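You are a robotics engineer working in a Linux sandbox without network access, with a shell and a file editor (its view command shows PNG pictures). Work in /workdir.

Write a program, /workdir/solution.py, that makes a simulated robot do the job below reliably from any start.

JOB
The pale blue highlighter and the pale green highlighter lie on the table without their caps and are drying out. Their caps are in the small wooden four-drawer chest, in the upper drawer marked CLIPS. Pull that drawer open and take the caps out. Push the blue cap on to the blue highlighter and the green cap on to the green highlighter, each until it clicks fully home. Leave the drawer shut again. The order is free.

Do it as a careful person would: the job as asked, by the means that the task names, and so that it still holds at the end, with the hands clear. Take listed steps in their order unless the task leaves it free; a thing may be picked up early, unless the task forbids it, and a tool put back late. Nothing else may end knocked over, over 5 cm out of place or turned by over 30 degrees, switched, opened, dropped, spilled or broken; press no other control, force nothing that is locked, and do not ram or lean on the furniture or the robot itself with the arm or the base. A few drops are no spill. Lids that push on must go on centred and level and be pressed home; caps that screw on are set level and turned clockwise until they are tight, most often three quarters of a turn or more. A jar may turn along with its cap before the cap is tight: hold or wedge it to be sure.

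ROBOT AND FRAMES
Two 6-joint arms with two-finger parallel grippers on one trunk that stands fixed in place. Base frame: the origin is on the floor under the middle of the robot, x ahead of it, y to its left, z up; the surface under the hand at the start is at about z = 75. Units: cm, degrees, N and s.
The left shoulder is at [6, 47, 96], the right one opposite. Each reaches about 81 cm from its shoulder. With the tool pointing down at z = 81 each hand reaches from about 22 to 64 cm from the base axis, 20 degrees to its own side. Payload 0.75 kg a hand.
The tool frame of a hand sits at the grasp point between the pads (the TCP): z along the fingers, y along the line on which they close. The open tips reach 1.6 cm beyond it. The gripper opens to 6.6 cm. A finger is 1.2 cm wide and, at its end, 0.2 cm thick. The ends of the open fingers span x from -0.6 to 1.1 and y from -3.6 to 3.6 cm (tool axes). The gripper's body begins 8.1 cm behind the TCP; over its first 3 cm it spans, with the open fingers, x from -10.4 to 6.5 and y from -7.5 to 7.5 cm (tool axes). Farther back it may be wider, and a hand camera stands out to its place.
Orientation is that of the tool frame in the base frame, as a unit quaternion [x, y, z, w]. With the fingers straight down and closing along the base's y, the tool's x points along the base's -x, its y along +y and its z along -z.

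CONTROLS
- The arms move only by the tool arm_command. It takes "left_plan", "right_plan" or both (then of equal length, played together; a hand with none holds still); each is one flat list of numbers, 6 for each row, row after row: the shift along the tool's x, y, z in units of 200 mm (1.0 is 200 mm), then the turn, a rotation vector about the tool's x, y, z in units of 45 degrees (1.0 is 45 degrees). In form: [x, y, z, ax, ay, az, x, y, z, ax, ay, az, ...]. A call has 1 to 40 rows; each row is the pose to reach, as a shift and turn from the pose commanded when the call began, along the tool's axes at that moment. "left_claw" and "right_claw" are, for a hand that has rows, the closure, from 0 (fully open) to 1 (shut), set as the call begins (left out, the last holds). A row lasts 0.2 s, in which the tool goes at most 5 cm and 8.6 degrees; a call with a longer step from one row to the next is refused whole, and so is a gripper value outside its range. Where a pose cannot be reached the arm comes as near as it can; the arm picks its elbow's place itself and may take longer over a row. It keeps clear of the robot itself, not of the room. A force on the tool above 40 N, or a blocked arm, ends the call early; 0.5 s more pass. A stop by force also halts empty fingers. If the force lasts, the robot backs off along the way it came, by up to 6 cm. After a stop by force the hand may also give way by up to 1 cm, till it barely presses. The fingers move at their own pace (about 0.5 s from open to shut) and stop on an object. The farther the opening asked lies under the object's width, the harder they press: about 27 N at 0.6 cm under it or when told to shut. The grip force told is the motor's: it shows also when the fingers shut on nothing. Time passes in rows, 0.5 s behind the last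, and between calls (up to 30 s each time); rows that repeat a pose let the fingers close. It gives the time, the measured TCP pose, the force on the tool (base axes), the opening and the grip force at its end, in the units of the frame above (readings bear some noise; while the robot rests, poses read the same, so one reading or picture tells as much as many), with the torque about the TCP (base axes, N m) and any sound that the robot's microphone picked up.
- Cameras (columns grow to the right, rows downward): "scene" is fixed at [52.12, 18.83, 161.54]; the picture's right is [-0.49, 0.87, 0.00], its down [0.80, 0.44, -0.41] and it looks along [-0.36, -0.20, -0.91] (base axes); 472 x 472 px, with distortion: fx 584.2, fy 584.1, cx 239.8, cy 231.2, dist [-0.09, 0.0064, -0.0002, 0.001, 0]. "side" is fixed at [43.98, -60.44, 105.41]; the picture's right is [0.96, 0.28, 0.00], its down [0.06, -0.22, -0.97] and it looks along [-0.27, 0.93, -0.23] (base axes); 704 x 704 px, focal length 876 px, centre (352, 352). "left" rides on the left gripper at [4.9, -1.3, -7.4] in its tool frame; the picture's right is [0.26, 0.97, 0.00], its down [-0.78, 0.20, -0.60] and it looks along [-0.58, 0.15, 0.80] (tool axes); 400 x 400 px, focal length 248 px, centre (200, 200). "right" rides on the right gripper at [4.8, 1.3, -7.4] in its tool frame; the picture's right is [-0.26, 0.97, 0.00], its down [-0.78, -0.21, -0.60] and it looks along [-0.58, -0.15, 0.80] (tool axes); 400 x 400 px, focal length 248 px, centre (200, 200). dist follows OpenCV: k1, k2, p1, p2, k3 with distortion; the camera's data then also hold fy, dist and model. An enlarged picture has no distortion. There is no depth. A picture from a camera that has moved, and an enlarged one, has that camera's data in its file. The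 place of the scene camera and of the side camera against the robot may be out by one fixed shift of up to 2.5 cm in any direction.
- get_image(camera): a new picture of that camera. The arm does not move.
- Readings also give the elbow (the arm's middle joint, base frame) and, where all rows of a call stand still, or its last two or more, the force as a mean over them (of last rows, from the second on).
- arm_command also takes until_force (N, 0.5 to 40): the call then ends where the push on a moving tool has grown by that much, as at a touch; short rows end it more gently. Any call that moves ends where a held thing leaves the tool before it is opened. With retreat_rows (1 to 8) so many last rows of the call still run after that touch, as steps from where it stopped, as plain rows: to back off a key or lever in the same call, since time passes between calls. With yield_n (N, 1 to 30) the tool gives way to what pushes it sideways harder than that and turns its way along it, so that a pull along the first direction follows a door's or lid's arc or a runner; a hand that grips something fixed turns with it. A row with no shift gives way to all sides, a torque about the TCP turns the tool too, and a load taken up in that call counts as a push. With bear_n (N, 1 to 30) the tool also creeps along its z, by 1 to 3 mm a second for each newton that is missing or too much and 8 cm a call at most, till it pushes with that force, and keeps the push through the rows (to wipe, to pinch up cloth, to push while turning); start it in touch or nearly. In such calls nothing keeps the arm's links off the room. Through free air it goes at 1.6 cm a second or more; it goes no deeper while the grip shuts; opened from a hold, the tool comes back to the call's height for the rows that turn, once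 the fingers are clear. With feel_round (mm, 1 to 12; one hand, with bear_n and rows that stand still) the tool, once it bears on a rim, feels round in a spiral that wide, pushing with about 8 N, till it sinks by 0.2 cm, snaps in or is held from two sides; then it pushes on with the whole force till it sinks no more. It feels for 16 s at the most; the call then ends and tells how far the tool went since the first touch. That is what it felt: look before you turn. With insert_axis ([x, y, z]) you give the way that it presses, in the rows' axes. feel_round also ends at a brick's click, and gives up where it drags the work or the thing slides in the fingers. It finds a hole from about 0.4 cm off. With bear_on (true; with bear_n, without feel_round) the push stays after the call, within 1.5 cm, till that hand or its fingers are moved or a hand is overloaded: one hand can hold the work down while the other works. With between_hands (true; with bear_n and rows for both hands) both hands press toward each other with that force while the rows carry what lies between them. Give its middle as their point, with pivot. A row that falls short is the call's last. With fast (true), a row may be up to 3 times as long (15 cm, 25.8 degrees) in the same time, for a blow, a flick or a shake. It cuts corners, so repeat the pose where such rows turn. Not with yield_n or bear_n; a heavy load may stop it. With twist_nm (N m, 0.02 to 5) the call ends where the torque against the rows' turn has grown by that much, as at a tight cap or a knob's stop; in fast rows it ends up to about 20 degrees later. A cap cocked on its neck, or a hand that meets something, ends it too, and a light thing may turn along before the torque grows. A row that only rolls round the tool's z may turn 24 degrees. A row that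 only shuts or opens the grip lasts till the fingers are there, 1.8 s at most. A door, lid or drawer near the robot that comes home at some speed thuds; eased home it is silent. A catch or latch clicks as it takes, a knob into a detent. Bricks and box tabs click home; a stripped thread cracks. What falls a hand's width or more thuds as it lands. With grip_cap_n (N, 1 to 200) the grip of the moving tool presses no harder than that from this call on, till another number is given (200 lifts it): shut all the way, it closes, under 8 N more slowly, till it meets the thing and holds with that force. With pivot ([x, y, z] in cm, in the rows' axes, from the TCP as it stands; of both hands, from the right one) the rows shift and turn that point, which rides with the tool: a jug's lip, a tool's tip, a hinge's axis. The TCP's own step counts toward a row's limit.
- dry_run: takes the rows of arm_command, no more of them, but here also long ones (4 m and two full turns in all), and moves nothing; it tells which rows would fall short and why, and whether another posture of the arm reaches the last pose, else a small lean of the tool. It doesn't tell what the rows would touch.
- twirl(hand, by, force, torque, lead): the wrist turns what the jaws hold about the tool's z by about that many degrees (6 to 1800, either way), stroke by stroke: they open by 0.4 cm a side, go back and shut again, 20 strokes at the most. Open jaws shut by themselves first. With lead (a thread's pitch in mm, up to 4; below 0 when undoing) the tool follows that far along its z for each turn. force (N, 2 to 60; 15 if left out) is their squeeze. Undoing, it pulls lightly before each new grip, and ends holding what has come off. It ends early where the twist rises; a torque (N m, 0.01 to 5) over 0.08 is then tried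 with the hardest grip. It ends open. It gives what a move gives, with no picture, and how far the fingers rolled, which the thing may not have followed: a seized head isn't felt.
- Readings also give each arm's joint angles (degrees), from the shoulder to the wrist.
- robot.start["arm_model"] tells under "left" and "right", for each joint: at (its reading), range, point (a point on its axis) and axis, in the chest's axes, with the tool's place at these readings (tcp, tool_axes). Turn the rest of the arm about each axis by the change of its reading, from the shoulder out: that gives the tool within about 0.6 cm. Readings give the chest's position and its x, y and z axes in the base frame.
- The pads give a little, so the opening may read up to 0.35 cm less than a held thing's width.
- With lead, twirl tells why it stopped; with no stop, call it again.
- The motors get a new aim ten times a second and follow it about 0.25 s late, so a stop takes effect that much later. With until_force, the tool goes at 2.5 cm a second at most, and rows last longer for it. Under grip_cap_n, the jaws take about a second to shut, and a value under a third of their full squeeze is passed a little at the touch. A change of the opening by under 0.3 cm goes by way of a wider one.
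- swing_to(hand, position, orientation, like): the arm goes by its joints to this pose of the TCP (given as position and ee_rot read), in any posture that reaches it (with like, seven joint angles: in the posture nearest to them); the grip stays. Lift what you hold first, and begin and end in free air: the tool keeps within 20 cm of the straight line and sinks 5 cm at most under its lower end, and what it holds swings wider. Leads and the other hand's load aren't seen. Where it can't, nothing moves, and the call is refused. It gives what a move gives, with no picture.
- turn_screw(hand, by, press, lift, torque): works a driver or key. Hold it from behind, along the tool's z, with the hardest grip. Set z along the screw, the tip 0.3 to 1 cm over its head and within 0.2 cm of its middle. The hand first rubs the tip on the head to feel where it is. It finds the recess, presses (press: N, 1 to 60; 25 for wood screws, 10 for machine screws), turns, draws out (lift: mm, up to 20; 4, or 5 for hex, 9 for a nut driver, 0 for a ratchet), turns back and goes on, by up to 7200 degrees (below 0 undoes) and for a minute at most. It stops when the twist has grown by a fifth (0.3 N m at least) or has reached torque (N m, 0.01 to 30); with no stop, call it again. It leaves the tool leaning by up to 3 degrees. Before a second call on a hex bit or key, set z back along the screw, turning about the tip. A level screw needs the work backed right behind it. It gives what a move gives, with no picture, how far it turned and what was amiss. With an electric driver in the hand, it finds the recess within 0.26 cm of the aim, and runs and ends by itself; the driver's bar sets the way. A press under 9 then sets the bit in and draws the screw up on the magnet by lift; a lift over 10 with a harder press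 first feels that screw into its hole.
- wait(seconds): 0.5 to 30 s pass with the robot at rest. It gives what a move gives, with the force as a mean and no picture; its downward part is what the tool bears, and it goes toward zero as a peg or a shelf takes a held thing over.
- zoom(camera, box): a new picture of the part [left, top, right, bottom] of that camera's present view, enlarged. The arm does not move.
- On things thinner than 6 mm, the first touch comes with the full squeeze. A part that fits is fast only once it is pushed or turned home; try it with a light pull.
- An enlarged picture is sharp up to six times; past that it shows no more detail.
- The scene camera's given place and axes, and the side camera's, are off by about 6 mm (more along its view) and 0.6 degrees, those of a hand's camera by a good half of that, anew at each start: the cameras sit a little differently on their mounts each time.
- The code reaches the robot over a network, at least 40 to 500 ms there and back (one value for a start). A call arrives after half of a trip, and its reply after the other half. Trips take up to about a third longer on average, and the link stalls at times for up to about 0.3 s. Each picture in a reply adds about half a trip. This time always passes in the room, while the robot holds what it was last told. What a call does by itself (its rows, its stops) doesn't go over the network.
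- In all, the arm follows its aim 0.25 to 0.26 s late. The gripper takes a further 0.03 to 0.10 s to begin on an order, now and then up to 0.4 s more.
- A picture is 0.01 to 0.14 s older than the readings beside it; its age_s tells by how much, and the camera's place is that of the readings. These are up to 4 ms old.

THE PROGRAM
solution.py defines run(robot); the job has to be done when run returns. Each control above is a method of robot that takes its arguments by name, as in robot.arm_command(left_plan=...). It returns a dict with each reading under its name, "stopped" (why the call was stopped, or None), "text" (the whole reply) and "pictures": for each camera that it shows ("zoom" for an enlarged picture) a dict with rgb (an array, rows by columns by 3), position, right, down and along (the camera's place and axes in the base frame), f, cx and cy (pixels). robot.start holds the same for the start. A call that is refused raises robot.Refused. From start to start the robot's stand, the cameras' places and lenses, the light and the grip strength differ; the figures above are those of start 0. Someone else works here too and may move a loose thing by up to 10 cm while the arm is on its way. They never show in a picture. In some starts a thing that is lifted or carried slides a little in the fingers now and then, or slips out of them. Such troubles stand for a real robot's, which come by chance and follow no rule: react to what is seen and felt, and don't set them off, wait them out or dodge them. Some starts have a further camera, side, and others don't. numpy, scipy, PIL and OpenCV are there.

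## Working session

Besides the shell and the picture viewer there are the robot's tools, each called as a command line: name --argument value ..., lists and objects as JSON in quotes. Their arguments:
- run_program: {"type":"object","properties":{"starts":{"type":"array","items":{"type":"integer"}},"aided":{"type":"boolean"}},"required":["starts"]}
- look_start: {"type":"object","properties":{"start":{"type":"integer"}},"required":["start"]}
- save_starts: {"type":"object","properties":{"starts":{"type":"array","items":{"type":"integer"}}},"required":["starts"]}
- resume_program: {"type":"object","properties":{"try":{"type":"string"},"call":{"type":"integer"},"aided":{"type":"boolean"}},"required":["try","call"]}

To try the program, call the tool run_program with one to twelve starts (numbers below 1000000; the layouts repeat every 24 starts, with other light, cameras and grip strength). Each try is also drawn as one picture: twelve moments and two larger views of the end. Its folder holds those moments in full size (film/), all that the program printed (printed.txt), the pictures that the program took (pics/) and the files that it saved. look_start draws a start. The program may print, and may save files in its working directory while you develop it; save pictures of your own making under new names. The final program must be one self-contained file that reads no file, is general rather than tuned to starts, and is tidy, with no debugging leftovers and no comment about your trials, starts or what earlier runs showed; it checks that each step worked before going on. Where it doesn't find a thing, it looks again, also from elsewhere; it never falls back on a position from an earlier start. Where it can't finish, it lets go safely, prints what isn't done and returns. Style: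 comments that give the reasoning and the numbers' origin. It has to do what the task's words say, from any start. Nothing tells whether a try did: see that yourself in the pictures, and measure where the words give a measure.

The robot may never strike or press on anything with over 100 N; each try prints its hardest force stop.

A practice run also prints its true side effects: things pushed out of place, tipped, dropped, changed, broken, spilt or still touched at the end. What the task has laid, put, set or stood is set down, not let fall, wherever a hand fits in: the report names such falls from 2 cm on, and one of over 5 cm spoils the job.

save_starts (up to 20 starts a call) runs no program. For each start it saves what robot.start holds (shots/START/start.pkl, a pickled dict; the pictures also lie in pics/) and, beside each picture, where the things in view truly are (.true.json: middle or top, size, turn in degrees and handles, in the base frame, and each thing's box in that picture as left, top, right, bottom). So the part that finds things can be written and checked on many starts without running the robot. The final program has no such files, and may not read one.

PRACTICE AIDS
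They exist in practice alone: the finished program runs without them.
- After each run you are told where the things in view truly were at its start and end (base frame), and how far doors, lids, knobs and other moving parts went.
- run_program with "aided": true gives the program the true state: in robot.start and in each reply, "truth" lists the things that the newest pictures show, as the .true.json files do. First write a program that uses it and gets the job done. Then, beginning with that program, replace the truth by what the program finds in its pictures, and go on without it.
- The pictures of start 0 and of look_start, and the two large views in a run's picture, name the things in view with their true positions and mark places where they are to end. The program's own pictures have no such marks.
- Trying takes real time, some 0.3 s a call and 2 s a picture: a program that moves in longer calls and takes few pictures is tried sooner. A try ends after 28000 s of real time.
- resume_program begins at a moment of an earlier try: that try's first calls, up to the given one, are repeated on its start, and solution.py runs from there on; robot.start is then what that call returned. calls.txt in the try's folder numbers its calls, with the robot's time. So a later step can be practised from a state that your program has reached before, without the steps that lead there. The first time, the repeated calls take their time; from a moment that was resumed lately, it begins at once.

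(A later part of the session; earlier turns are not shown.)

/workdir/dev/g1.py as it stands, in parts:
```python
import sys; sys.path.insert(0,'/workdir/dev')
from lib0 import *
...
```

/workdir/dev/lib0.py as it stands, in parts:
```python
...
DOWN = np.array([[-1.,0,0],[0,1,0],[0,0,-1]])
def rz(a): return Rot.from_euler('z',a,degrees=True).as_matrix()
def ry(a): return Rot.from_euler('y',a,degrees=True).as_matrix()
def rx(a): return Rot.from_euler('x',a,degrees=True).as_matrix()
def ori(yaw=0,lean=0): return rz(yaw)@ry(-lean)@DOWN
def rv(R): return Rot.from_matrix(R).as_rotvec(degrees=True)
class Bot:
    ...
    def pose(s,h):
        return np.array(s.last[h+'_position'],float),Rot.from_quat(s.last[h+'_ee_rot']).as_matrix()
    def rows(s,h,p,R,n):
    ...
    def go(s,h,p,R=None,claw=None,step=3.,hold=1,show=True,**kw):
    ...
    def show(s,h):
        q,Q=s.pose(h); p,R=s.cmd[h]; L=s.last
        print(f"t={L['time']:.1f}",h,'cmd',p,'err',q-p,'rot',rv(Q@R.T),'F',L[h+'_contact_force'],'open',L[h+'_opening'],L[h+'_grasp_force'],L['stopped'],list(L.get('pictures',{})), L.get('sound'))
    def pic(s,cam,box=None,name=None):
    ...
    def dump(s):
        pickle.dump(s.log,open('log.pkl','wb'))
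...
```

View /workdir/pics/m.png

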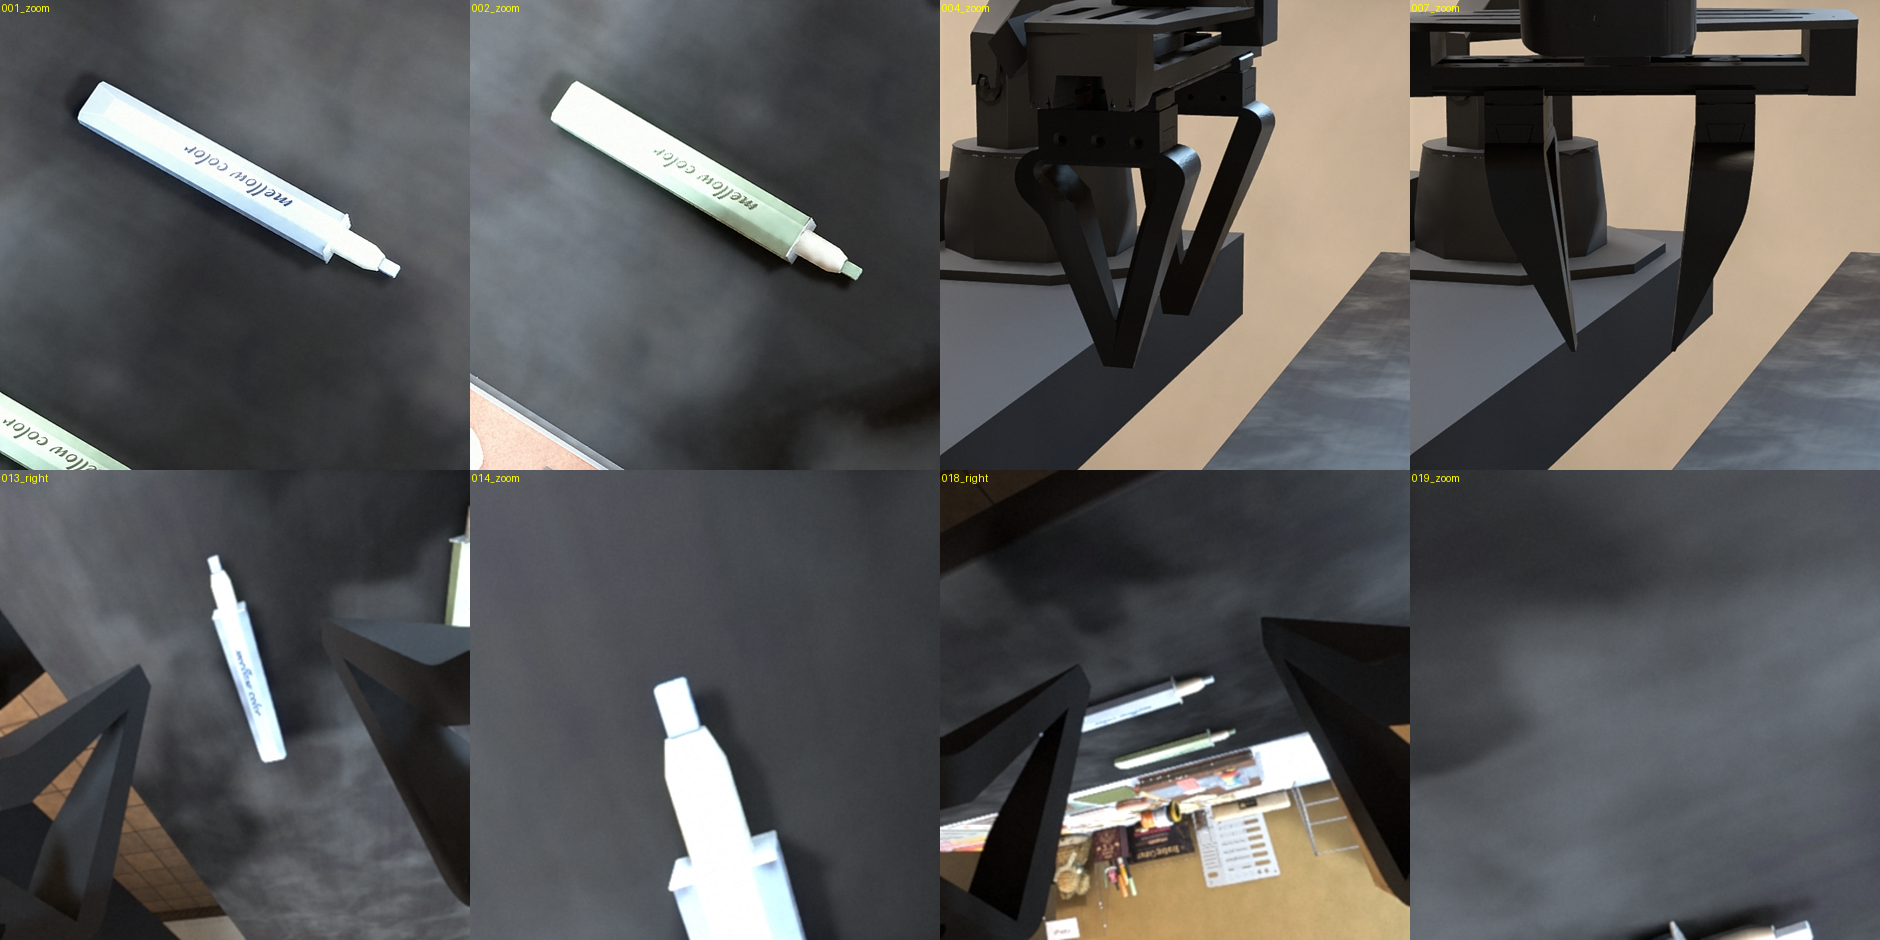

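```bash
cd /workdir; cat > dev/geo.py <<'E'
import sys; sys.path.insert(0,'/workdir/dev')
from lib0 import *
from scipy.optimize import least_squares
def cam(p): 
    R=np.array([p['right'],p['down'],p['along']]).T
    u,_,v=np.linalg.svd(R); return np.array(p['position']),u@v
def proj(p,c,R,X):
    Y=(X-c)@R; return np.c_[Y[:,0]/Y[:,2]*p['f']+p['cx'],Y[:,1]/Y[:,2]*p['f']+p['cy']]
def rect(p,O,a,b,ra,rb,S,cR=None,g=0.8):
    c,R=cR or cam(p)
    A,B=np.meshgrid(np.arange(*ra,1/S),np.arange(*rb,1/S))
    P=np.array(O)+A.reshape(-1,1)*a+B.reshape(-1,1)*b
    m=(proj(p,c,R,P)-0.5).reshape(*A.shape,2).astype(np.float32)
    im=cv2.remap(p['rgb'][...,::-1],m[...,0],m[...,1],cv2.INTER_CUBIC)
    im=(255*(im/255.)**g).astype(np.uint8)
    for y in np.arange(np.ceil(ra[0]),ra[1],.5): x=int((y-ra[0])*S); cv2.line(im,(x,0),(x,10),(0,255,255)); y%1==0 and cv2.putText(im,str(int(y)),(x-8,22),0,.4,(0,255,255))
    for z in np.arange(np.ceil(rb[0]),rb[1],.5): x=int((z-rb[0])*S); cv2.line(im,(0,x),(10,x),(0,255,255)); z%1==0 and cv2.putText(im,str(int(z)),(12,x+4),0,.4,(0,255,255))
    return im
def load(run): return pickle.load(open(f'/workdir/runs/{run}/log.pkl','rb'))
def pic(e): return list(e[3]['pictures'].values())[0]
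E
cat > dev/g2.py <<'E'
from geo import *
L=load('008_start0')
X,Y,Z=np.eye(3)
a=rect(pic(L[0]),[33,-4.3,75.6],Y,X,(-7,7),(-1.5,2),100)
b=rect(pic(L[1]),[43,-4.3,75.6],Y,X,(-7,7),(-1.5,2),100)
c=rect(pic(L[2]),[30.25,-7.87-3.4,92.85],X,-Z,(-4,4),(-10,3),50,g=.5)
d=rect(pic(L[3]),[30,-7.93,92.43],rz(-75)@Y,-Z,(-10,10),(-10,3),50,g=.5)
cv2.imwrite('/workdir/pics/m.png',np.vstack([a,b,np.hstack([c,d])]))
E
cd dev; python3 g2.py
```

```text
(no output)
```

View /workdir/pics/m.png

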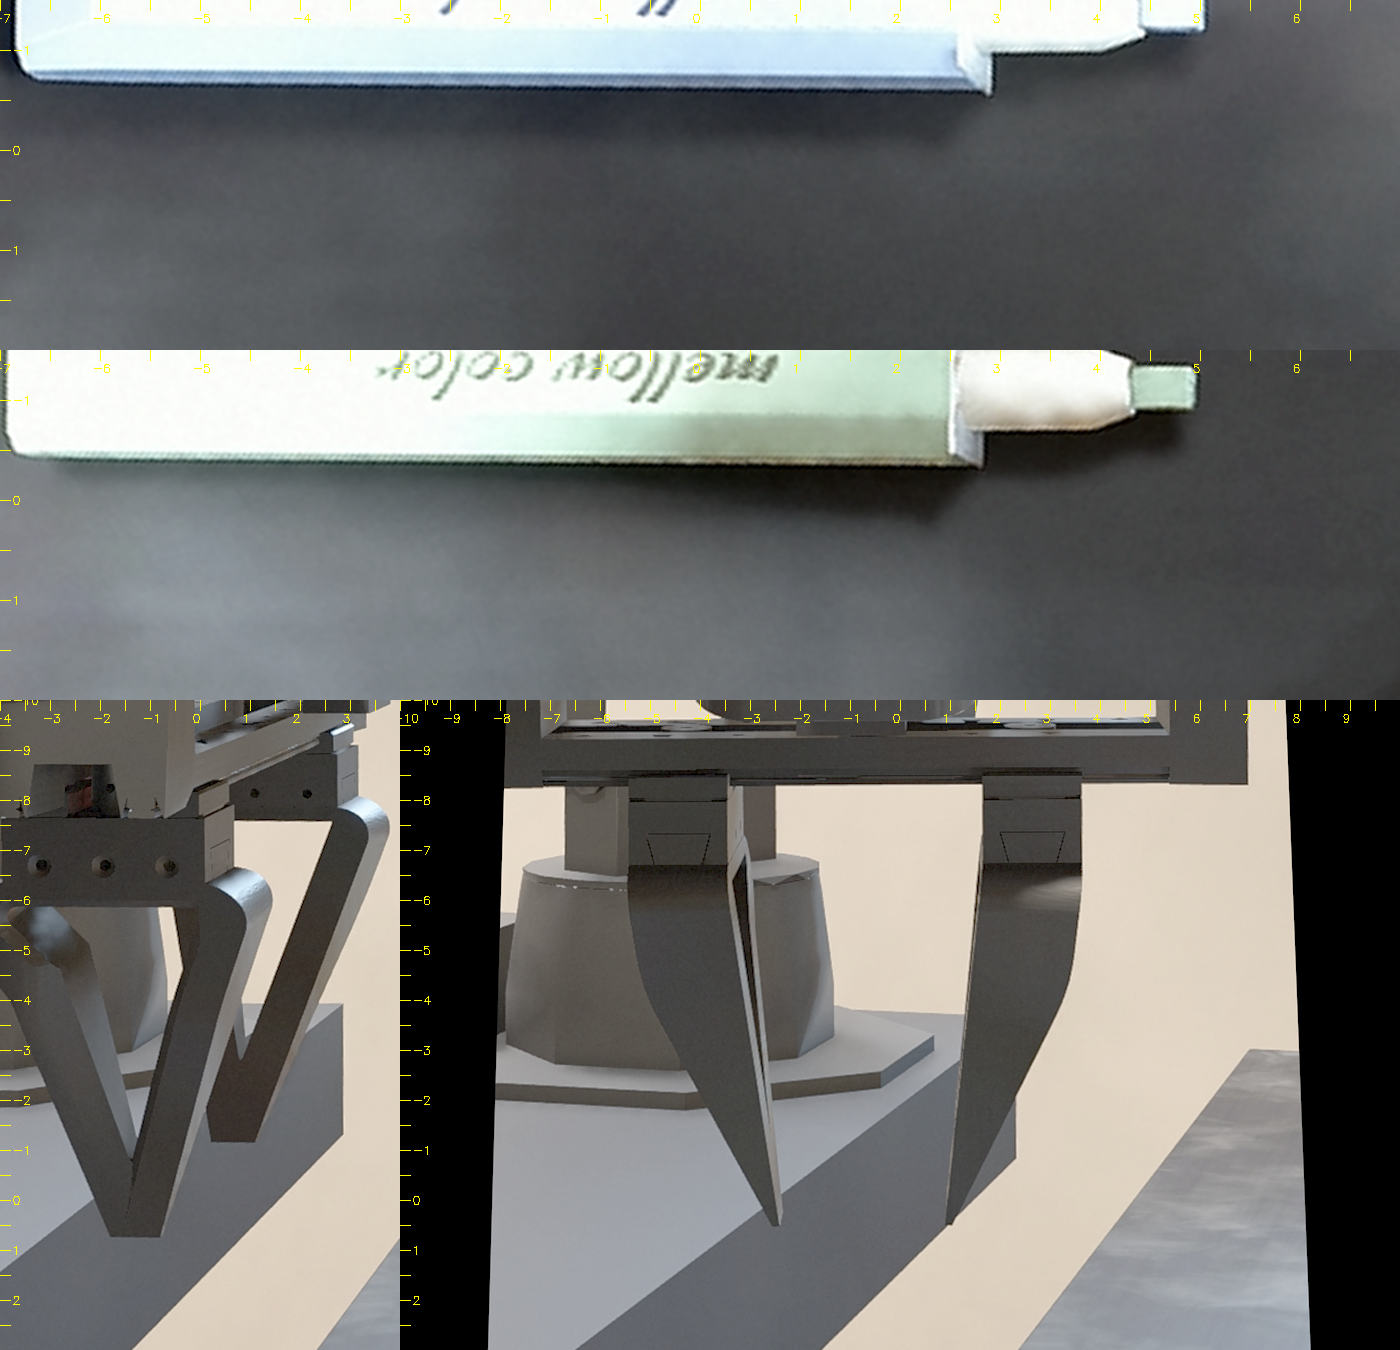

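```bash
cd /workdir/dev; cat > e5.py <<'E'
def run(robot):
    b=Bot(robot); rec=[]
    rng=np.random.default_rng(0)
    P={'left':(np.array([28,8,98.]),rz(-90)@ry(-45)@DOWN),'right':(np.array([32,-10,92.]),rx(30)@ori(-90,0))}
    for h in('right','left'):
        p,R=P[h]
        if h=='left': b.go('right',[30,-25,100],show=False)
        r=b.go(h,p,R,show=False); rec.append((h,b.cmd[h],r))
        for ax in range(3):
            for d in (0.5,1,1.5,2,2.5,2.7,2.9,2.4,1.9,1.4,0.9,0.4,0,-0.2):
                r=b.go(h,p+d*np.eye(3)[ax],R,hold=0,show=False); rec.append((h,b.cmd[h],r))
        r=robot.wait(seconds=3); rec.append((h,b.cmd[h],r))
        for ax in range(3):
            for d in (2,4,5,3,1,-1):
                r=b.go(h,p,Rot.from_rotvec(d*np.eye(3)[ax],degrees=True).as_matrix()@R,hold=0,show=False); rec.append((h,b.cmd[h],r))
        for i in range(15):
            r=b.go(h,p+rng.uniform(-2,2,3),Rot.from_rotvec(rng.uniform(-5,5,3),degrees=True).as_matrix()@R,hold=0,show=False); rec.append((h,b.cmd[h],r))
    pickle.dump((robot.start['arm_model'],rec),open('rec.pkl','wb'))
E
cat lib0.py e5.py > ../solution.py
```

```text
(no output)
```

run_program --starts '[0,1]' --aided true

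```text
start 0: the program ran to its end; ended at 147 s after 155 calls; force stops 0; side effects: none; picture: runs/009_start0/film.png
truly, at the start (base frame, cm): clips drawer middle [44.7, 15.7, 85.0], slid to 0.03 (shut 0.0, open 11.0); highlighter middle [33.0, -4.3, 75.6], turned -90.0 degrees; highlighter middle [43.0, -4.3, 75.6], turned -90.0 degrees; dial middle [46.0, 27.2, 94.8], turned to 0.0 degrees (shut 0.0, open 355.0); timer middle [46.0, 27.2, 91.7], turned -90.0 degrees; trinket dish middle [46.0, 16.8, 91.2], turned -90.0 degrees; tapes drawer middle [44.7, 27.9, 85.0], slid to 0.04 (shut 0.0, open 11.0); desk chest middle [46.0, 21.7, 82.5], turned -90.0 degrees; erasers drawer middle [44.8, 27.8, 77.8], slid to 0.0 (shut 0.0, open 11.0); badges drawer middle [44.8, 15.6, 77.8], slid to 0.0 (shut 0.0, open 11.0); zebra bookmark middle [58.3, -7.1, 76.5], turned -90.0 degrees; wrapped craft mat middle [58.1, -18.9, 75.1], turned -91.0 degrees; bird bookmark middle [60.2, -1.5, 76.5], turned -90.0 degrees; glitter pen middle [61.8, -14.2, 75.6], turned 180.0 degrees; wrapped notebook middle [62.4, -5.1, 75.8], turned -90.0 degrees; bear sticky note pack middle [57.6, -28.0, 75.2], turned -90.0 degrees
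truly, at the end (base frame, cm): clips drawer middle [44.7, 15.7, 85.0], slid to 0.03 (shut 0.0, open 11.0); highlighter middle [33.0, -4.3, 75.6], turned -90.0 degrees; highlighter middle [43.0, -4.3, 75.6], turned -90.0 degrees; trinket dish middle [46.0, 16.8, 91.2], turned -90.0 degrees; dial middle [46.0, 27.2, 94.8], turned to 0.0 degrees (shut 0.0, open 355.0); timer middle [46.0, 27.2, 91.7], turned -90.0 degrees; badges drawer middle [44.8, 15.6, 77.8], slid to 0.0 (shut 0.0, open 11.0); desk chest middle [46.0, 21.7, 82.5], turned -90.0 degrees; tapes drawer middle [44.7, 27.9, 85.0], slid to 0.04 (shut 0.0, open 11.0); erasers drawer middle [44.8, 27.8, 77.8], slid to 0.0 (shut 0.0, open 11.0); wrapped craft mat middle [58.1, -18.9, 75.1], turned -91.0 degrees; bird bookmark middle [60.2, -1.5, 76.5], turned -90.0 degrees; zebra bookmark middle [58.3, -7.1, 76.5], turned -90.0 degrees; cat index tab pack middle [59.6, -35.7, 75.2], turned -89.0 degrees; glitter pen middle [61.8, -14.2, 75.6], turned 180.0 degrees; wrapped notebook middle [62.4, -5.1, 75.8], turned -90.0 degrees
truly, parts that move: clips drawer slides from 0 (shut) to 110 (open) mm: 0.3 at the start, 0.3 to 0.3 on the way, 0.3 at the end; dial turns from 0 (shut) to 355 (open) degrees: 0 at the start, 0 to 0 on the way, 0 at the end; tapes drawer slides from 0 (shut) to 110 (open) mm: 0.4 at the start, 0.4 to 0.4 on the way, 0.4 at the end; erasers drawer slides from 0 (shut) to 110 (open) mm: 0 at the start, 0 to 0 on the way, 0 at the end; badges drawer slides from 0 (shut) to 110 (open) mm: 0 at the start, 0 to 0 on the way, 0 at the end

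start 1: the program ran to its end; ended at 142 s after 155 calls; force stops 0; side effects: none; picture: runs/009_start1/film.png
truly, at the start (base frame, cm): clips drawer middle [39.8, 10.6, 85.0], slid to 0.03 (shut 0.0, open 11.0); highlighter middle [28.0, -9.4, 75.6], turned -90.0 degrees; highlighter middle [38.0, -9.4, 75.6], turned -90.0 degrees; dial middle [41.0, 22.2, 94.8], turned to 0.0 degrees (shut 0.0, open 355.0); timer middle [41.0, 22.2, 91.7], turned -90.0 degrees; tapes drawer middle [39.8, 22.8, 85.0], slid to 0.04 (shut 0.0, open 11.0); trinket dish middle [41.0, 11.7, 91.2], turned -90.0 degrees; desk chest middle [41.0, 16.7, 82.5], turned -90.0 degrees; erasers drawer middle [39.8, 22.8, 77.8], slid to 0.0 (shut 0.0, open 11.0); badges drawer middle [39.8, 10.6, 77.8], slid to 0.0 (shut 0.0, open 11.0); tape dispenser middle [61.0, 16.5, 78.6], turned -4.0 degrees; zebra bookmark middle [53.3, -12.2, 76.5], turned -90.0 degrees; rubber stamp middle [50.0, 49.0, 78.9], turned -90.0 degrees; bird bookmark middle [55.2, -6.6, 76.5], turned -90.0 degrees; wrapped craft mat middle [53.1, -23.9, 75.1], turned -91.0 degrees; wrapped notebook middle [57.4, -10.1, 75.8], turned -90.0 degrees
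truly, at the end (base frame, cm): clips drawer middle [39.8, 10.6, 85.0], slid to 0.03 (shut 0.0, open 11.0); highlighter middle [28.0, -9.4, 75.6], turned -90.0 degrees; highlighter middle [38.0, -9.4, 75.6], turned -90.0 degrees; trinket dish middle [41.0, 11.7, 91.2], turned -90.0 degrees; dial middle [41.0, 22.2, 94.8], turned to 0.0 degrees (shut 0.0, open 355.0); timer middle [41.0, 22.2, 91.7], turned -90.0 degrees; desk chest middle [41.0, 16.7, 82.5], turned -90.0 degrees; tapes drawer middle [39.8, 22.8, 85.0], slid to 0.04 (shut 0.0, open 11.0); badges drawer middle [39.8, 10.6, 77.8], slid to 0.0 (shut 0.0, open 11.0); erasers drawer middle [39.8, 22.8, 77.8], slid to 0.0 (shut 0.0, open 11.0); wrapped craft mat middle [53.1, -23.9, 75.1], turned -91.0 degrees; bear sticky note pack middle [52.6, -33.0, 75.2], turned -90.0 degrees; zebra bookmark middle [53.3, -12.2, 76.5], turned -90.0 degrees; bird bookmark middle [55.2, -6.6, 76.5], turned -90.0 degrees; glitter pen middle [56.8, -19.2, 75.6], turned 180.0 degrees; cat index tab pack middle [54.6, -40.7, 75.2], turned -89.0 degrees
truly, parts that move: clips drawer slides from 0 (shut) to 110 (open) mm: 0.3 at the start, 0.3 to 0.3 on the way, 0.3 at the end; dial turns from 0 (shut) to 355 (open) degrees: 0 at the start, 0 to 0 on the way, 0 at the end; tapes drawer slides from 0 (shut) to 110 (open) mm: 0.4 at the start, 0.4 to 0.4 on the way, 0.4 at the end; erasers drawer slides from 0 (shut) to 110 (open) mm: 0 at the start, 0 to 0 on the way, 0 at the end; badges drawer slides from 0 (shut) to 110 (open) mm: 0 at the start, 0 to 0 on the way, 0 at the end
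```

```bash
cd /workdir/dev; cat > kin.py <<'E'
from geo import *
J6=[0,1,3,4,5,6]
def fk(m,q):
    R=np.eye(3); t=np.array([0,0,96.]); ax=[];pt=[]
    for k,j in enumerate(J6):
        a=np.array(m['axis'][j]); a/=np.linalg.norm(a); p=np.array(m['point'][j])
        ax.append(R@a); pt.append(R@p+t)
        Q=Rot.from_rotvec(a*(q[k]-m['at'][j]),degrees=True).as_matrix()
        t=t+R@(p-Q@p); R=R@Q
    p=R@np.array(m['tcp'])+t; T=R@np.array(m['tool_axes']).T
    J=np.array([np.r_[np.cross(a,p-o)*np.pi/180,a] for a,o in zip(ax,pt)]).T
    return p,T,J
def ik(m,p,R,q):
    q=np.array(q,float)
    for i in range(20):
        a,T,J=fk(m,q); d=np.linalg.solve(J,np.r_[p-a,rv(R@T.T)]); q+=np.clip(d,-15,15)
        if abs(d).max()<1e-4: break
    return q
E
cat > g3.py <<'E'
from kin import *
import matplotlib
E
python3 g3.py 2>&1 | tail -1
cat > g3.py <<'E'
from kin import *
W=np.full((4*330,6*300,3),255,np.uint8)
for s in (0,1):
  M,rec=pickle.load(open(f'/workdir/runs/009_start{s}/rec.pkl','rb'))
  for hi,h in enumerate(('right','left')):
    Q=[];C=[];E=[]
    for hh,c,r in rec:
        if hh!=h: continue
        q=np.array(r[h+'_joint angles'])[J6]
        p,T,J=fk(M[h],q); E.append(p-r[h+'_position'])
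        Q.append(q); C.append(ik(M[h],*c,q))
    Q=np.array(Q);C=np.array(C); print(s,h,Q[0],'fk err',np.abs(E).max(0))
    dq=np.diff(Q,axis=0); e=(C-Q)[1:]
    for j in range(6):
        up=e[dq[:,j]>0.25,j]; dn=e[dq[:,j]<-0.25,j]
        print('   j',j,'up %.2f+-%.2f (%d) down %.2f+-%.2f (%d)'%(up.mean(),up.std(),len(up),dn.mean(),dn.std(),len(dn)), 'range %.2f %.2f'%(e[:,j].min(),e[:,j].max()))
        ox,oy=j*300+150,(s*2+hi)*330+165
        cv2.line(W,(ox-140,oy),(ox+140,oy),(200,200,200)); cv2.line(W,(ox,oy-150),(ox,oy+150),(200,200,200))
        for a,b in zip(dq[:,j],e[:,j]): cv2.circle(W,(int(ox+np.clip(a,-2.3,2.3)*60),int(oy-b*60)),2,(0,0,200),-1)
cv2.imwrite('/workdir/pics/m.png',cv2.resize(W,None,fx=.7,fy=.7,interpolation=cv2.INTER_AREA))
E
python3 g3.py
```

```text
ModuleNotFoundError: No module named 'matplotlib'
0 right [ 45.9  12.1 108.8  31.6  42.1 115.3] fk err [0.07 0.07 0.07]
   j 0 up 0.26+-0.10 (26) down -0.05+-0.10 (25) range -0.38 0.50
   j 1 up 0.94+-0.09 (16) down -1.27+-0.07 (13) range -1.41 1.08
   j 2 up 0.39+-0.15 (29) down -0.70+-0.18 (31) range -1.35 0.78
   j 3 up -0.07+-0.29 (26) down -0.47+-0.20 (25) range -1.07 0.61
   j 4 up 0.21+-0.21 (28) down -0.42+-0.19 (25) range -0.78 0.95
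   j 5 up 0.43+-0.18 (33) down 0.02+-0.32 (30) range -0.80 0.91
0 left [ 48.6   0.4 116.2  49.5  37.2 -75.5] fk err [0.05 0.05 0.08]
   j 0 up 0.10+-0.12 (24) down -0.26+-0.08 (30) range -0.43 0.35
   j 1 up 0.70+-0.13 (21) down -1.28+-0.25 (16) range -1.65 1.02
   j 2 up 0.31+-0.24 (29) down -0.68+-0.21 (30) range -1.10 0.89
   j 3 up 0.95+-0.25 (22) down 0.36+-0.23 (25) range -0.05 1.49
   j 4 up 0.45+-0.23 (31) down -0.08+-0.25 (30) range -0.62 0.88
   j 5 up 0.14+-0.32 (33) down -0.35+-0.30 (30) range -1.09 0.82
1 right [ 46.   12.2 108.6  31.2  42.3 115.6] fk err [0.06 0.06 0.07]
   j 0 up 0.22+-0.09 (26) down -0.12+-0.10 (26) range -0.36 0.42
   j 1 up 0.71+-0.13 (14) down -1.32+-0.14 (17) range -1.52 0.98
   j 2 up 0.58+-0.22 (31) down -0.35+-0.28 (31) range -1.01 0.99
   j 3 up 0.24+-0.26 (26) down -0.23+-0.24 (25) range -0.72 0.80
   j 4 up 0.01+-0.28 (28) down -0.57+-0.24 (27) range -1.12 0.71
   j 5 up 0.15+-0.30 (29) down -0.20+-0.27 (34) range -0.74 1.11
1 left [ 48.6   0.4 115.9  49.7  37.  -75.6] fk err [0.07 0.07 0.09]
   j 0 up 0.00+-0.10 (25) down -0.29+-0.11 (29) range -0.50 0.27
   j 1 up 0.78+-0.09 (19) down -1.23+-0.34 (16) range -1.69 0.96
   j 2 up 0.30+-0.22 (29) down -0.54+-0.17 (30) range -0.76 0.83
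   j 3 up 0.70+-0.33 (24) down 0.35+-0.22 (28) range -0.08 1.61
   j 4 up 0.55+-0.19 (33) down 0.03+-0.19 (28) range -0.34 0.90
   j 5 up 0.02+-0.28 (38) down -0.43+-0.38 (28) range -1.47 0.67
```

View /workdir/pics/m.png

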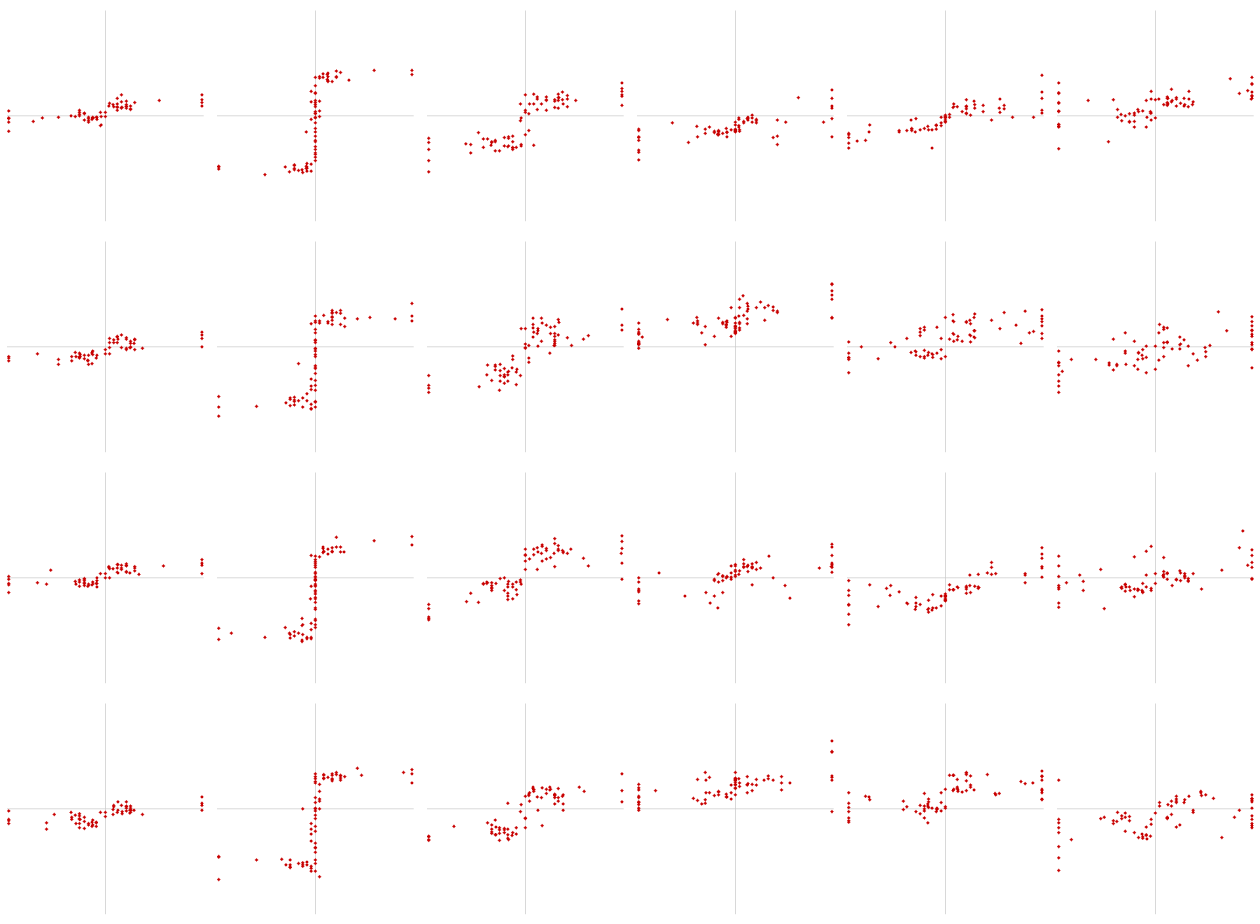

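```bash
cd /workdir/dev; cat > p0_geom.py <<'E'
import cv2
import numpy as np
from scipy.ndimage import gaussian_filter1d, map_coordinates
from scipy.spatial.transform import Rotation

X, Y, Z = np.eye(3)


# ---------------------------------------------------------------- poses (4 x 4 matrices; cm, degrees)

def turn(vector):
    return Rotation.from_rotvec(vector, degrees=True).as_matrix()


def turn_vector(matrix):
    return Rotation.from_matrix(matrix).as_rotvec(degrees=True)


def unit(vector):
    return np.asarray(vector, float) / np.linalg.norm(vector)


def angle(a, b):
    return np.degrees(np.arccos(np.clip(unit(a) @ unit(b), -1, 1)))


def pose(position=(0, 0, 0), axes=np.eye(3)):
    result = np.eye(4)
    result[:3, :3], result[:3, 3] = axes, position
    return result


def inverse(frame):
    return pose(-frame[:3, :3].T @ frame[:3, 3], frame[:3, :3].T)


def carry(frame, points):
    """Points given in the frame, in the axes that the frame itself is given in."""
    return np.asarray(points, float) @ frame[:3, :3].T + frame[:3, 3]


def moved(frame, shift, rotation=(0, 0, 0)):
    """The frame shifted, and turned about its own origin, both along the outer axes."""
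    return pose(frame[:3, 3] + shift, turn(rotation) @ frame[:3, :3])


def nudged(frame, step):
    """The frame shifted by step[:3] and turned by step[3:6] along its own axes."""
    return frame @ pose(step[:3], turn(step[3:6]))


def difference(goal, frame):
    """The shift and the turn, as one vector of six, with which moved() takes the frame to the goal."""
    return np.r_[goal[:3, 3] - frame[:3, 3], turn_vector(goal[:3, :3] @ frame[:3, :3].T)]


def heading(vector):
    return np.degrees(np.arctan2(vector[1], vector[0]))


def hand_axes(yaw, lean):
    """Fingers down and closing along y, then leant with the tips forward, then turned about the vertical."""
    return turn(Z * yaw) @ turn(-Y * lean) @ np.diag([-1.0, 1.0, -1.0])

E
cat > p1_fit.py <<'E'

# ---------------------------------------------------------------- pictures and the fit of shapes to their edges

class Picture:
    """A picture with its camera; .frame has the columns right, down, along and place."""

    def __init__(self, data):
        u, _, v = np.linalg.svd(np.column_stack([data["right"], data["down"], data["along"]]))
        self.frame = pose(data["position"], u @ v)
        self.f, self.centre = data["f"], np.array([data["cx"], data["cy"]])
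        self.k1 = data["dist"][0] if "dist" in data else 0.0
        self.rgb = np.asarray(data["rgb"], np.float32)
        self.size = len(self.rgb)
        self.hidden = []  # convex solids that hide what lies behind them, in the frame's outer axes

    def project(self, points):
        local = (np.asarray(points, float) - self.frame[:3, 3]) @ self.frame[:3, :3]
        flat = local[..., :2] / np.maximum(local[..., 2:], 0.5)
        if self.k1:
            flat = flat * (1 + self.k1 * np.minimum((flat ** 2).sum(-1, keepdims=True), 1.0))
        return flat * self.f + self.centre

    def ray(self, pixel):
        return unit(self.frame[:3, :3] @ np.r_[(np.asarray(pixel) - self.centre) / self.f, 1.0])

    def inside(self, pixels, margin=0):
        return ((pixels > margin) & (pixels < self.size - margin)).all(-1)

    def mask(self, solids, grow=0):
        result = np.zeros((self.size, self.size), np.uint8)
        for solid in solids:
            hull = cv2.convexHull(np.round((self.project(solid) - 0.5) * 8).astype(np.int32))
            cv2.fillConvexPoly(result, hull, 1, shift=3)
        kernel = cv2.getStructuringElement(cv2.MORPH_ELLIPSE, (2 * abs(grow) + 1,) * 2)
        return (cv2.dilate if grow > 0 else cv2.erode)(result, kernel) > 0

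    def resample(self, image, points):
        """What the image (of this picture's size) shows at a grid of points in space; 0 outside it."""
        pixels = (self.project(points) - 0.5).astype(np.float32)
        return cv2.remap(image.astype(np.float32), pixels[..., 0], pixels[..., 1], cv2.INTER_LINEAR)


def sample(image, pixels, order=1):
    return map_coordinates(image, [pixels[..., 1] - 0.5, pixels[..., 0] - 0.5], order=order, mode="nearest")


def outline(picture, solids, frame, spacing=4.0):
    """Points on the outline of convex solids given in the frame, with their outward normals in the picture."""
    hulls = []
    for solid in solids:
        pixels = picture.project(carry(frame, solid))
        order = cv2.convexHull(pixels.astype(np.float32), returnPoints=False).ravel()
        side = np.roll(pixels[order], -1, 0) - pixels[order]
        length = np.linalg.norm(side, axis=1) + 1e-9
        hulls.append((solid[order], pixels[order], np.c_[side[:, 1], -side[:, 0]] / length[:, None], length))
    points, normals = [], []
    for corners, _, normal, length in hulls:
        ends = np.cumsum(length)
        along = np.arange(spacing / 2, ends[-1], max(spacing, ends[-1] / 600))
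        k = np.searchsorted(ends, along)
        share = 1 - (ends[k] - along) / length[k]
        local = corners[k] + share[:, None] * (np.roll(corners, -1, 0)[k] - corners[k])
        pixels = picture.project(carry(frame, local))
        free = np.ones(len(k), bool)
        for other, other_pixels, other_normal, _ in hulls:
            if other is not corners:
                free &= ((pixels[:, None] - other_pixels) * other_normal).sum(-1).max(1) > 1.5
        points.append(local[free])
        normals.append(normal[k][free])
    return np.vstack(points), np.vstack(normals)


class Sight:
    """A shape in one picture, where a measure drawn from the colours falls off across the shape's outline."""

    def __init__(self, picture, solids, measure, contrast, margin=3):
        self.picture, self.solids, self.contrast = picture, solids, contrast
        self.image = measure(cv2.GaussianBlur(picture.rgb, (0, 0), 0.8))
        self.blocked = picture.mask(picture.hidden, margin)

    def edges(self, frame, reach):
        """Outline points in view, their normals, where the steepest fall near each lies, and if it is clear."""
        points, normals = outline(self.picture, self.solids, frame)
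        pixels = self.picture.project(carry(frame, points))
        keep = self.picture.inside(pixels, 3) & ~sample(self.blocked, pixels, 0)
        points, normals, pixels = points[keep], normals[keep], pixels[keep]
        steps = np.arange(-reach - 2, reach + 2.01, 0.5)
        line = pixels[:, None] + steps[:, None] * normals[:, None]
        side = normals[:, None, ::-1] * (1.5, -1.5)
        profile = sum(sample(self.image, line + k * side) for k in (-1, 0, 1)) / 3
        fall = -2 * gaussian_filter1d(profile, 1.5, axis=1, order=1, mode="nearest")
        fall[sample(self.blocked, line, 0) | ~self.picture.inside(line, 1)] = 0
        peak = (fall >= np.roll(fall, 1, 1)) & (fall >= np.roll(fall, -1, 1)) & (np.abs(steps) <= reach)
        score = fall * peak * (1 - 0.5 * (steps / reach) ** 2)
        best, rows = np.clip(score.argmax(1), 1, len(steps) - 2), np.arange(len(points))
        before, top, after = (fall[rows, best + k] for k in (-1, 0, 1))
        offset = steps[best] + np.clip(0.25 * (before - after) / np.minimum(before - 2 * top + after, -1e-9), -0.5, 0.5)
        return points, normals, pixels + offset[:, None] * normals, (score[rows, best] > 0) & (top > self.contrast)


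class Fit:
    """Finds the numbers x that lay shapes on their edges.

    place(x) gives one frame for each sight; spread is how far each number is expected to lie from 0. For each
    sight .seen counts its outline points in view and .share tells which part of them has an edge within 1.5 px.
    """

    EDGE_NOISE = 2.0  # px; well over one point's scatter, since neighbours along an edge err together

    def __init__(self, sights, place, spread, reaches, start=None):
        spread = np.asarray(spread, float)
        x = np.zeros(len(spread)) if start is None else np.array(start, float)
        for reach in reaches:
            edges = [sight.edges(frame, reach) for sight, frame in zip(sights, place(x))]

            def misses(values):
                return np.concatenate([((sight.picture.project(carry(frame, points)) - found) * normals).sum(1)
                                       for sight, frame, (points, normals, found, _) in zip(sights, place(values), edges)])

            clear = np.concatenate([edge[3] for edge in edges])
            miss = misses(x)
            slope = np.column_stack([(misses(x + step) - miss) / 1e-3 for step in np.diag(spread * 1e-3)])
            step = np.zeros(len(x))
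            for width in np.geomspace(1.5 * reach, max(1.0, reach / 4), 6):
                weight = clear / (1 + ((miss + slope @ step) / width) ** 2) ** 2 / max(self.EDGE_NOISE, reach / 2) ** 2
                normal = slope.T @ (weight[:, None] * slope) + np.eye(len(x))
                step = -np.linalg.solve(normal, slope.T @ (weight * miss) + x / spread)
            x = x + step * spread
        good = np.split(clear & (np.abs(misses(x)) < 1.5), np.cumsum([len(edge[0]) for edge in edges])[:-1])
        self.x, self.frames = x, place(x)
        self.doubt = np.sqrt(np.diag(np.linalg.inv(normal))) * spread
        self.seen = np.array([len(part) for part in good])
        self.share = np.array([part.sum() / max(len(part), 1) for part in good])


def brightness(rgb):
    return np.log(rgb.mean(-1) + 12)


def darkness(rgb):
    return -brightness(rgb)


def blueness(rgb):
    """Wood and brass reflect little blue, so paper and pale plastic stand out against them in it."""
    return np.log(rgb[..., 2] + 12)


def woodness(rgb):
    return (rgb[..., 0] - rgb[..., 2]) / (rgb[..., 0] + rgb[..., 2] + 20)

E
cat > viz.py <<'E'
import sys,pickle,glob,json,time; sys.path.insert(0,'/workdir/dev')
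import numpy as np
np.set_printoptions(precision=2, suppress=True, linewidth=200)
def load_parts(*names):
    g=sys._getframe(1).f_globals
    for n in names: exec(compile(open(f'/workdir/dev/{n}.py').read(),n+'.py','exec'),g)
import cv2
def base(pic,s=1,g=0.7):
    im=(255*(np.clip(pic.rgb[...,::-1],0,255)/255.)**g).astype(np.uint8)
    return cv2.resize(im,None,fx=s,fy=s,interpolation=cv2.INTER_CUBIC) if s!=1 else np.ascontiguousarray(im)
def dots(im,px,col=(0,0,255),s=1,r=1):
    for p in px:
        if np.all(np.abs(p)<1e4): cv2.circle(im,(int(p[0]*s*8-4),int(p[1]*s*8-4)),int(r*8),col,-1,cv2.LINE_AA,3)
def text(im,t,y=12): cv2.putText(im,str(t),(3,y),0,.42,(0,255,255),1,cv2.LINE_AA)
def sheet(ims,cols=4,out='/workdir/pics/m.png',scale=1):
    h=max(i.shape[0] for i in ims); w=max(i.shape[1] for i in ims)
    W=np.zeros((((len(ims)+cols-1)//cols)*h,min(cols,len(ims))*w,3),np.uint8)
    for k,i in enumerate(ims): W[k//cols*h:k//cols*h+i.shape[0],k%cols*w:k%cols*w+i.shape[1]]=i
    if scale!=1: W=cv2.resize(W,None,fx=scale,fy=scale,interpolation=cv2.INTER_AREA)
    cv2.imwrite(out,W)
def loadlog(run): return pickle.load(open(f'/workdir/runs/{run}/log.pkl','rb'))
def rawpic(e): return list(e[3]['pictures'].values())[0]
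def start(s): return pickle.load(open(f'/workdir/shots/{s}/start.pkl','rb'))
E
cat > g4.py <<'E'
from viz import *
load_parts('p0_geom','p1_fit')
def toolcam(d,h):
    m=d['arm_model'][h]; u,_,v=np.linalg.svd(np.array(m['tool_axes']).T)
    T=pose(d[h+'_position'],u@v); return inverse(T)@Picture(d['pictures'][h]).frame
for s in (0,1,2):
    for h in('left','right'): C=toolcam(start(s),h); print(np.round(C[:3].T.ravel(),3))
def finger(g,opening,side):
    zt,x0,x1,sx0,sx1,sy,t0,st,y0=g
    pts=[]
    for h in (0,4.0):
        for x in (x0-sx0*h,x1+sx1*h):
            for y in (sy*h,t0+st*h): pts.append([x,side*(opening/2+y0+y),zt-h])
    return np.array(pts)
g=np.array([0.8,-0.55,0.55,.34,.34,.09,.15,.45,0])
ims=[]
L=loadlog('007_start0'); C=toolcam(start(0),'right')
for e,o in zip(L[9::2],(6.59,3.29,1.29,0)):
    p=Picture(rawpic(e)); p.frame=C; im=base(p,1,.5)
    dots(im,p.project(outline(p,[finger(g,o,k) for k in(-1,1)],pose())[0])); ims.append(im)
for s in (1,2):
  for h in('left','right'):
    d=start(s); p=Picture(d['pictures'][h]); p.frame=toolcam(d,h); im=base(p,1,.5)
    dots(im,p.project(outline(p,[finger(g,6.59,k) for k in(-1,1)],pose())[0])); ims.append(im)
sheet(ims)
E
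python3 g4.py
```

```text
[ 0.26  0.97  0.   -0.78  0.21 -0.6  -0.58  0.15  0.8   4.88 -1.28 -7.34]
[-0.26  0.97 -0.   -0.78 -0.2  -0.6  -0.58 -0.15  0.8   5.    1.19 -7.32]
[ 0.25  0.97 -0.   -0.78  0.2  -0.6  -0.58  0.15  0.8   4.57 -1.27 -6.99]
[-0.26  0.97 -0.   -0.78 -0.21 -0.6  -0.58 -0.15  0.8   4.64  1.28 -7.29]
[ 0.26  0.97  0.   -0.78  0.21 -0.6  -0.58  0.15  0.8   4.88 -1.26 -7.37]
[-0.26  0.97  0.   -0.78 -0.21 -0.6  -0.58 -0.15  0.8   5.02  1.21 -7.3 ]
```

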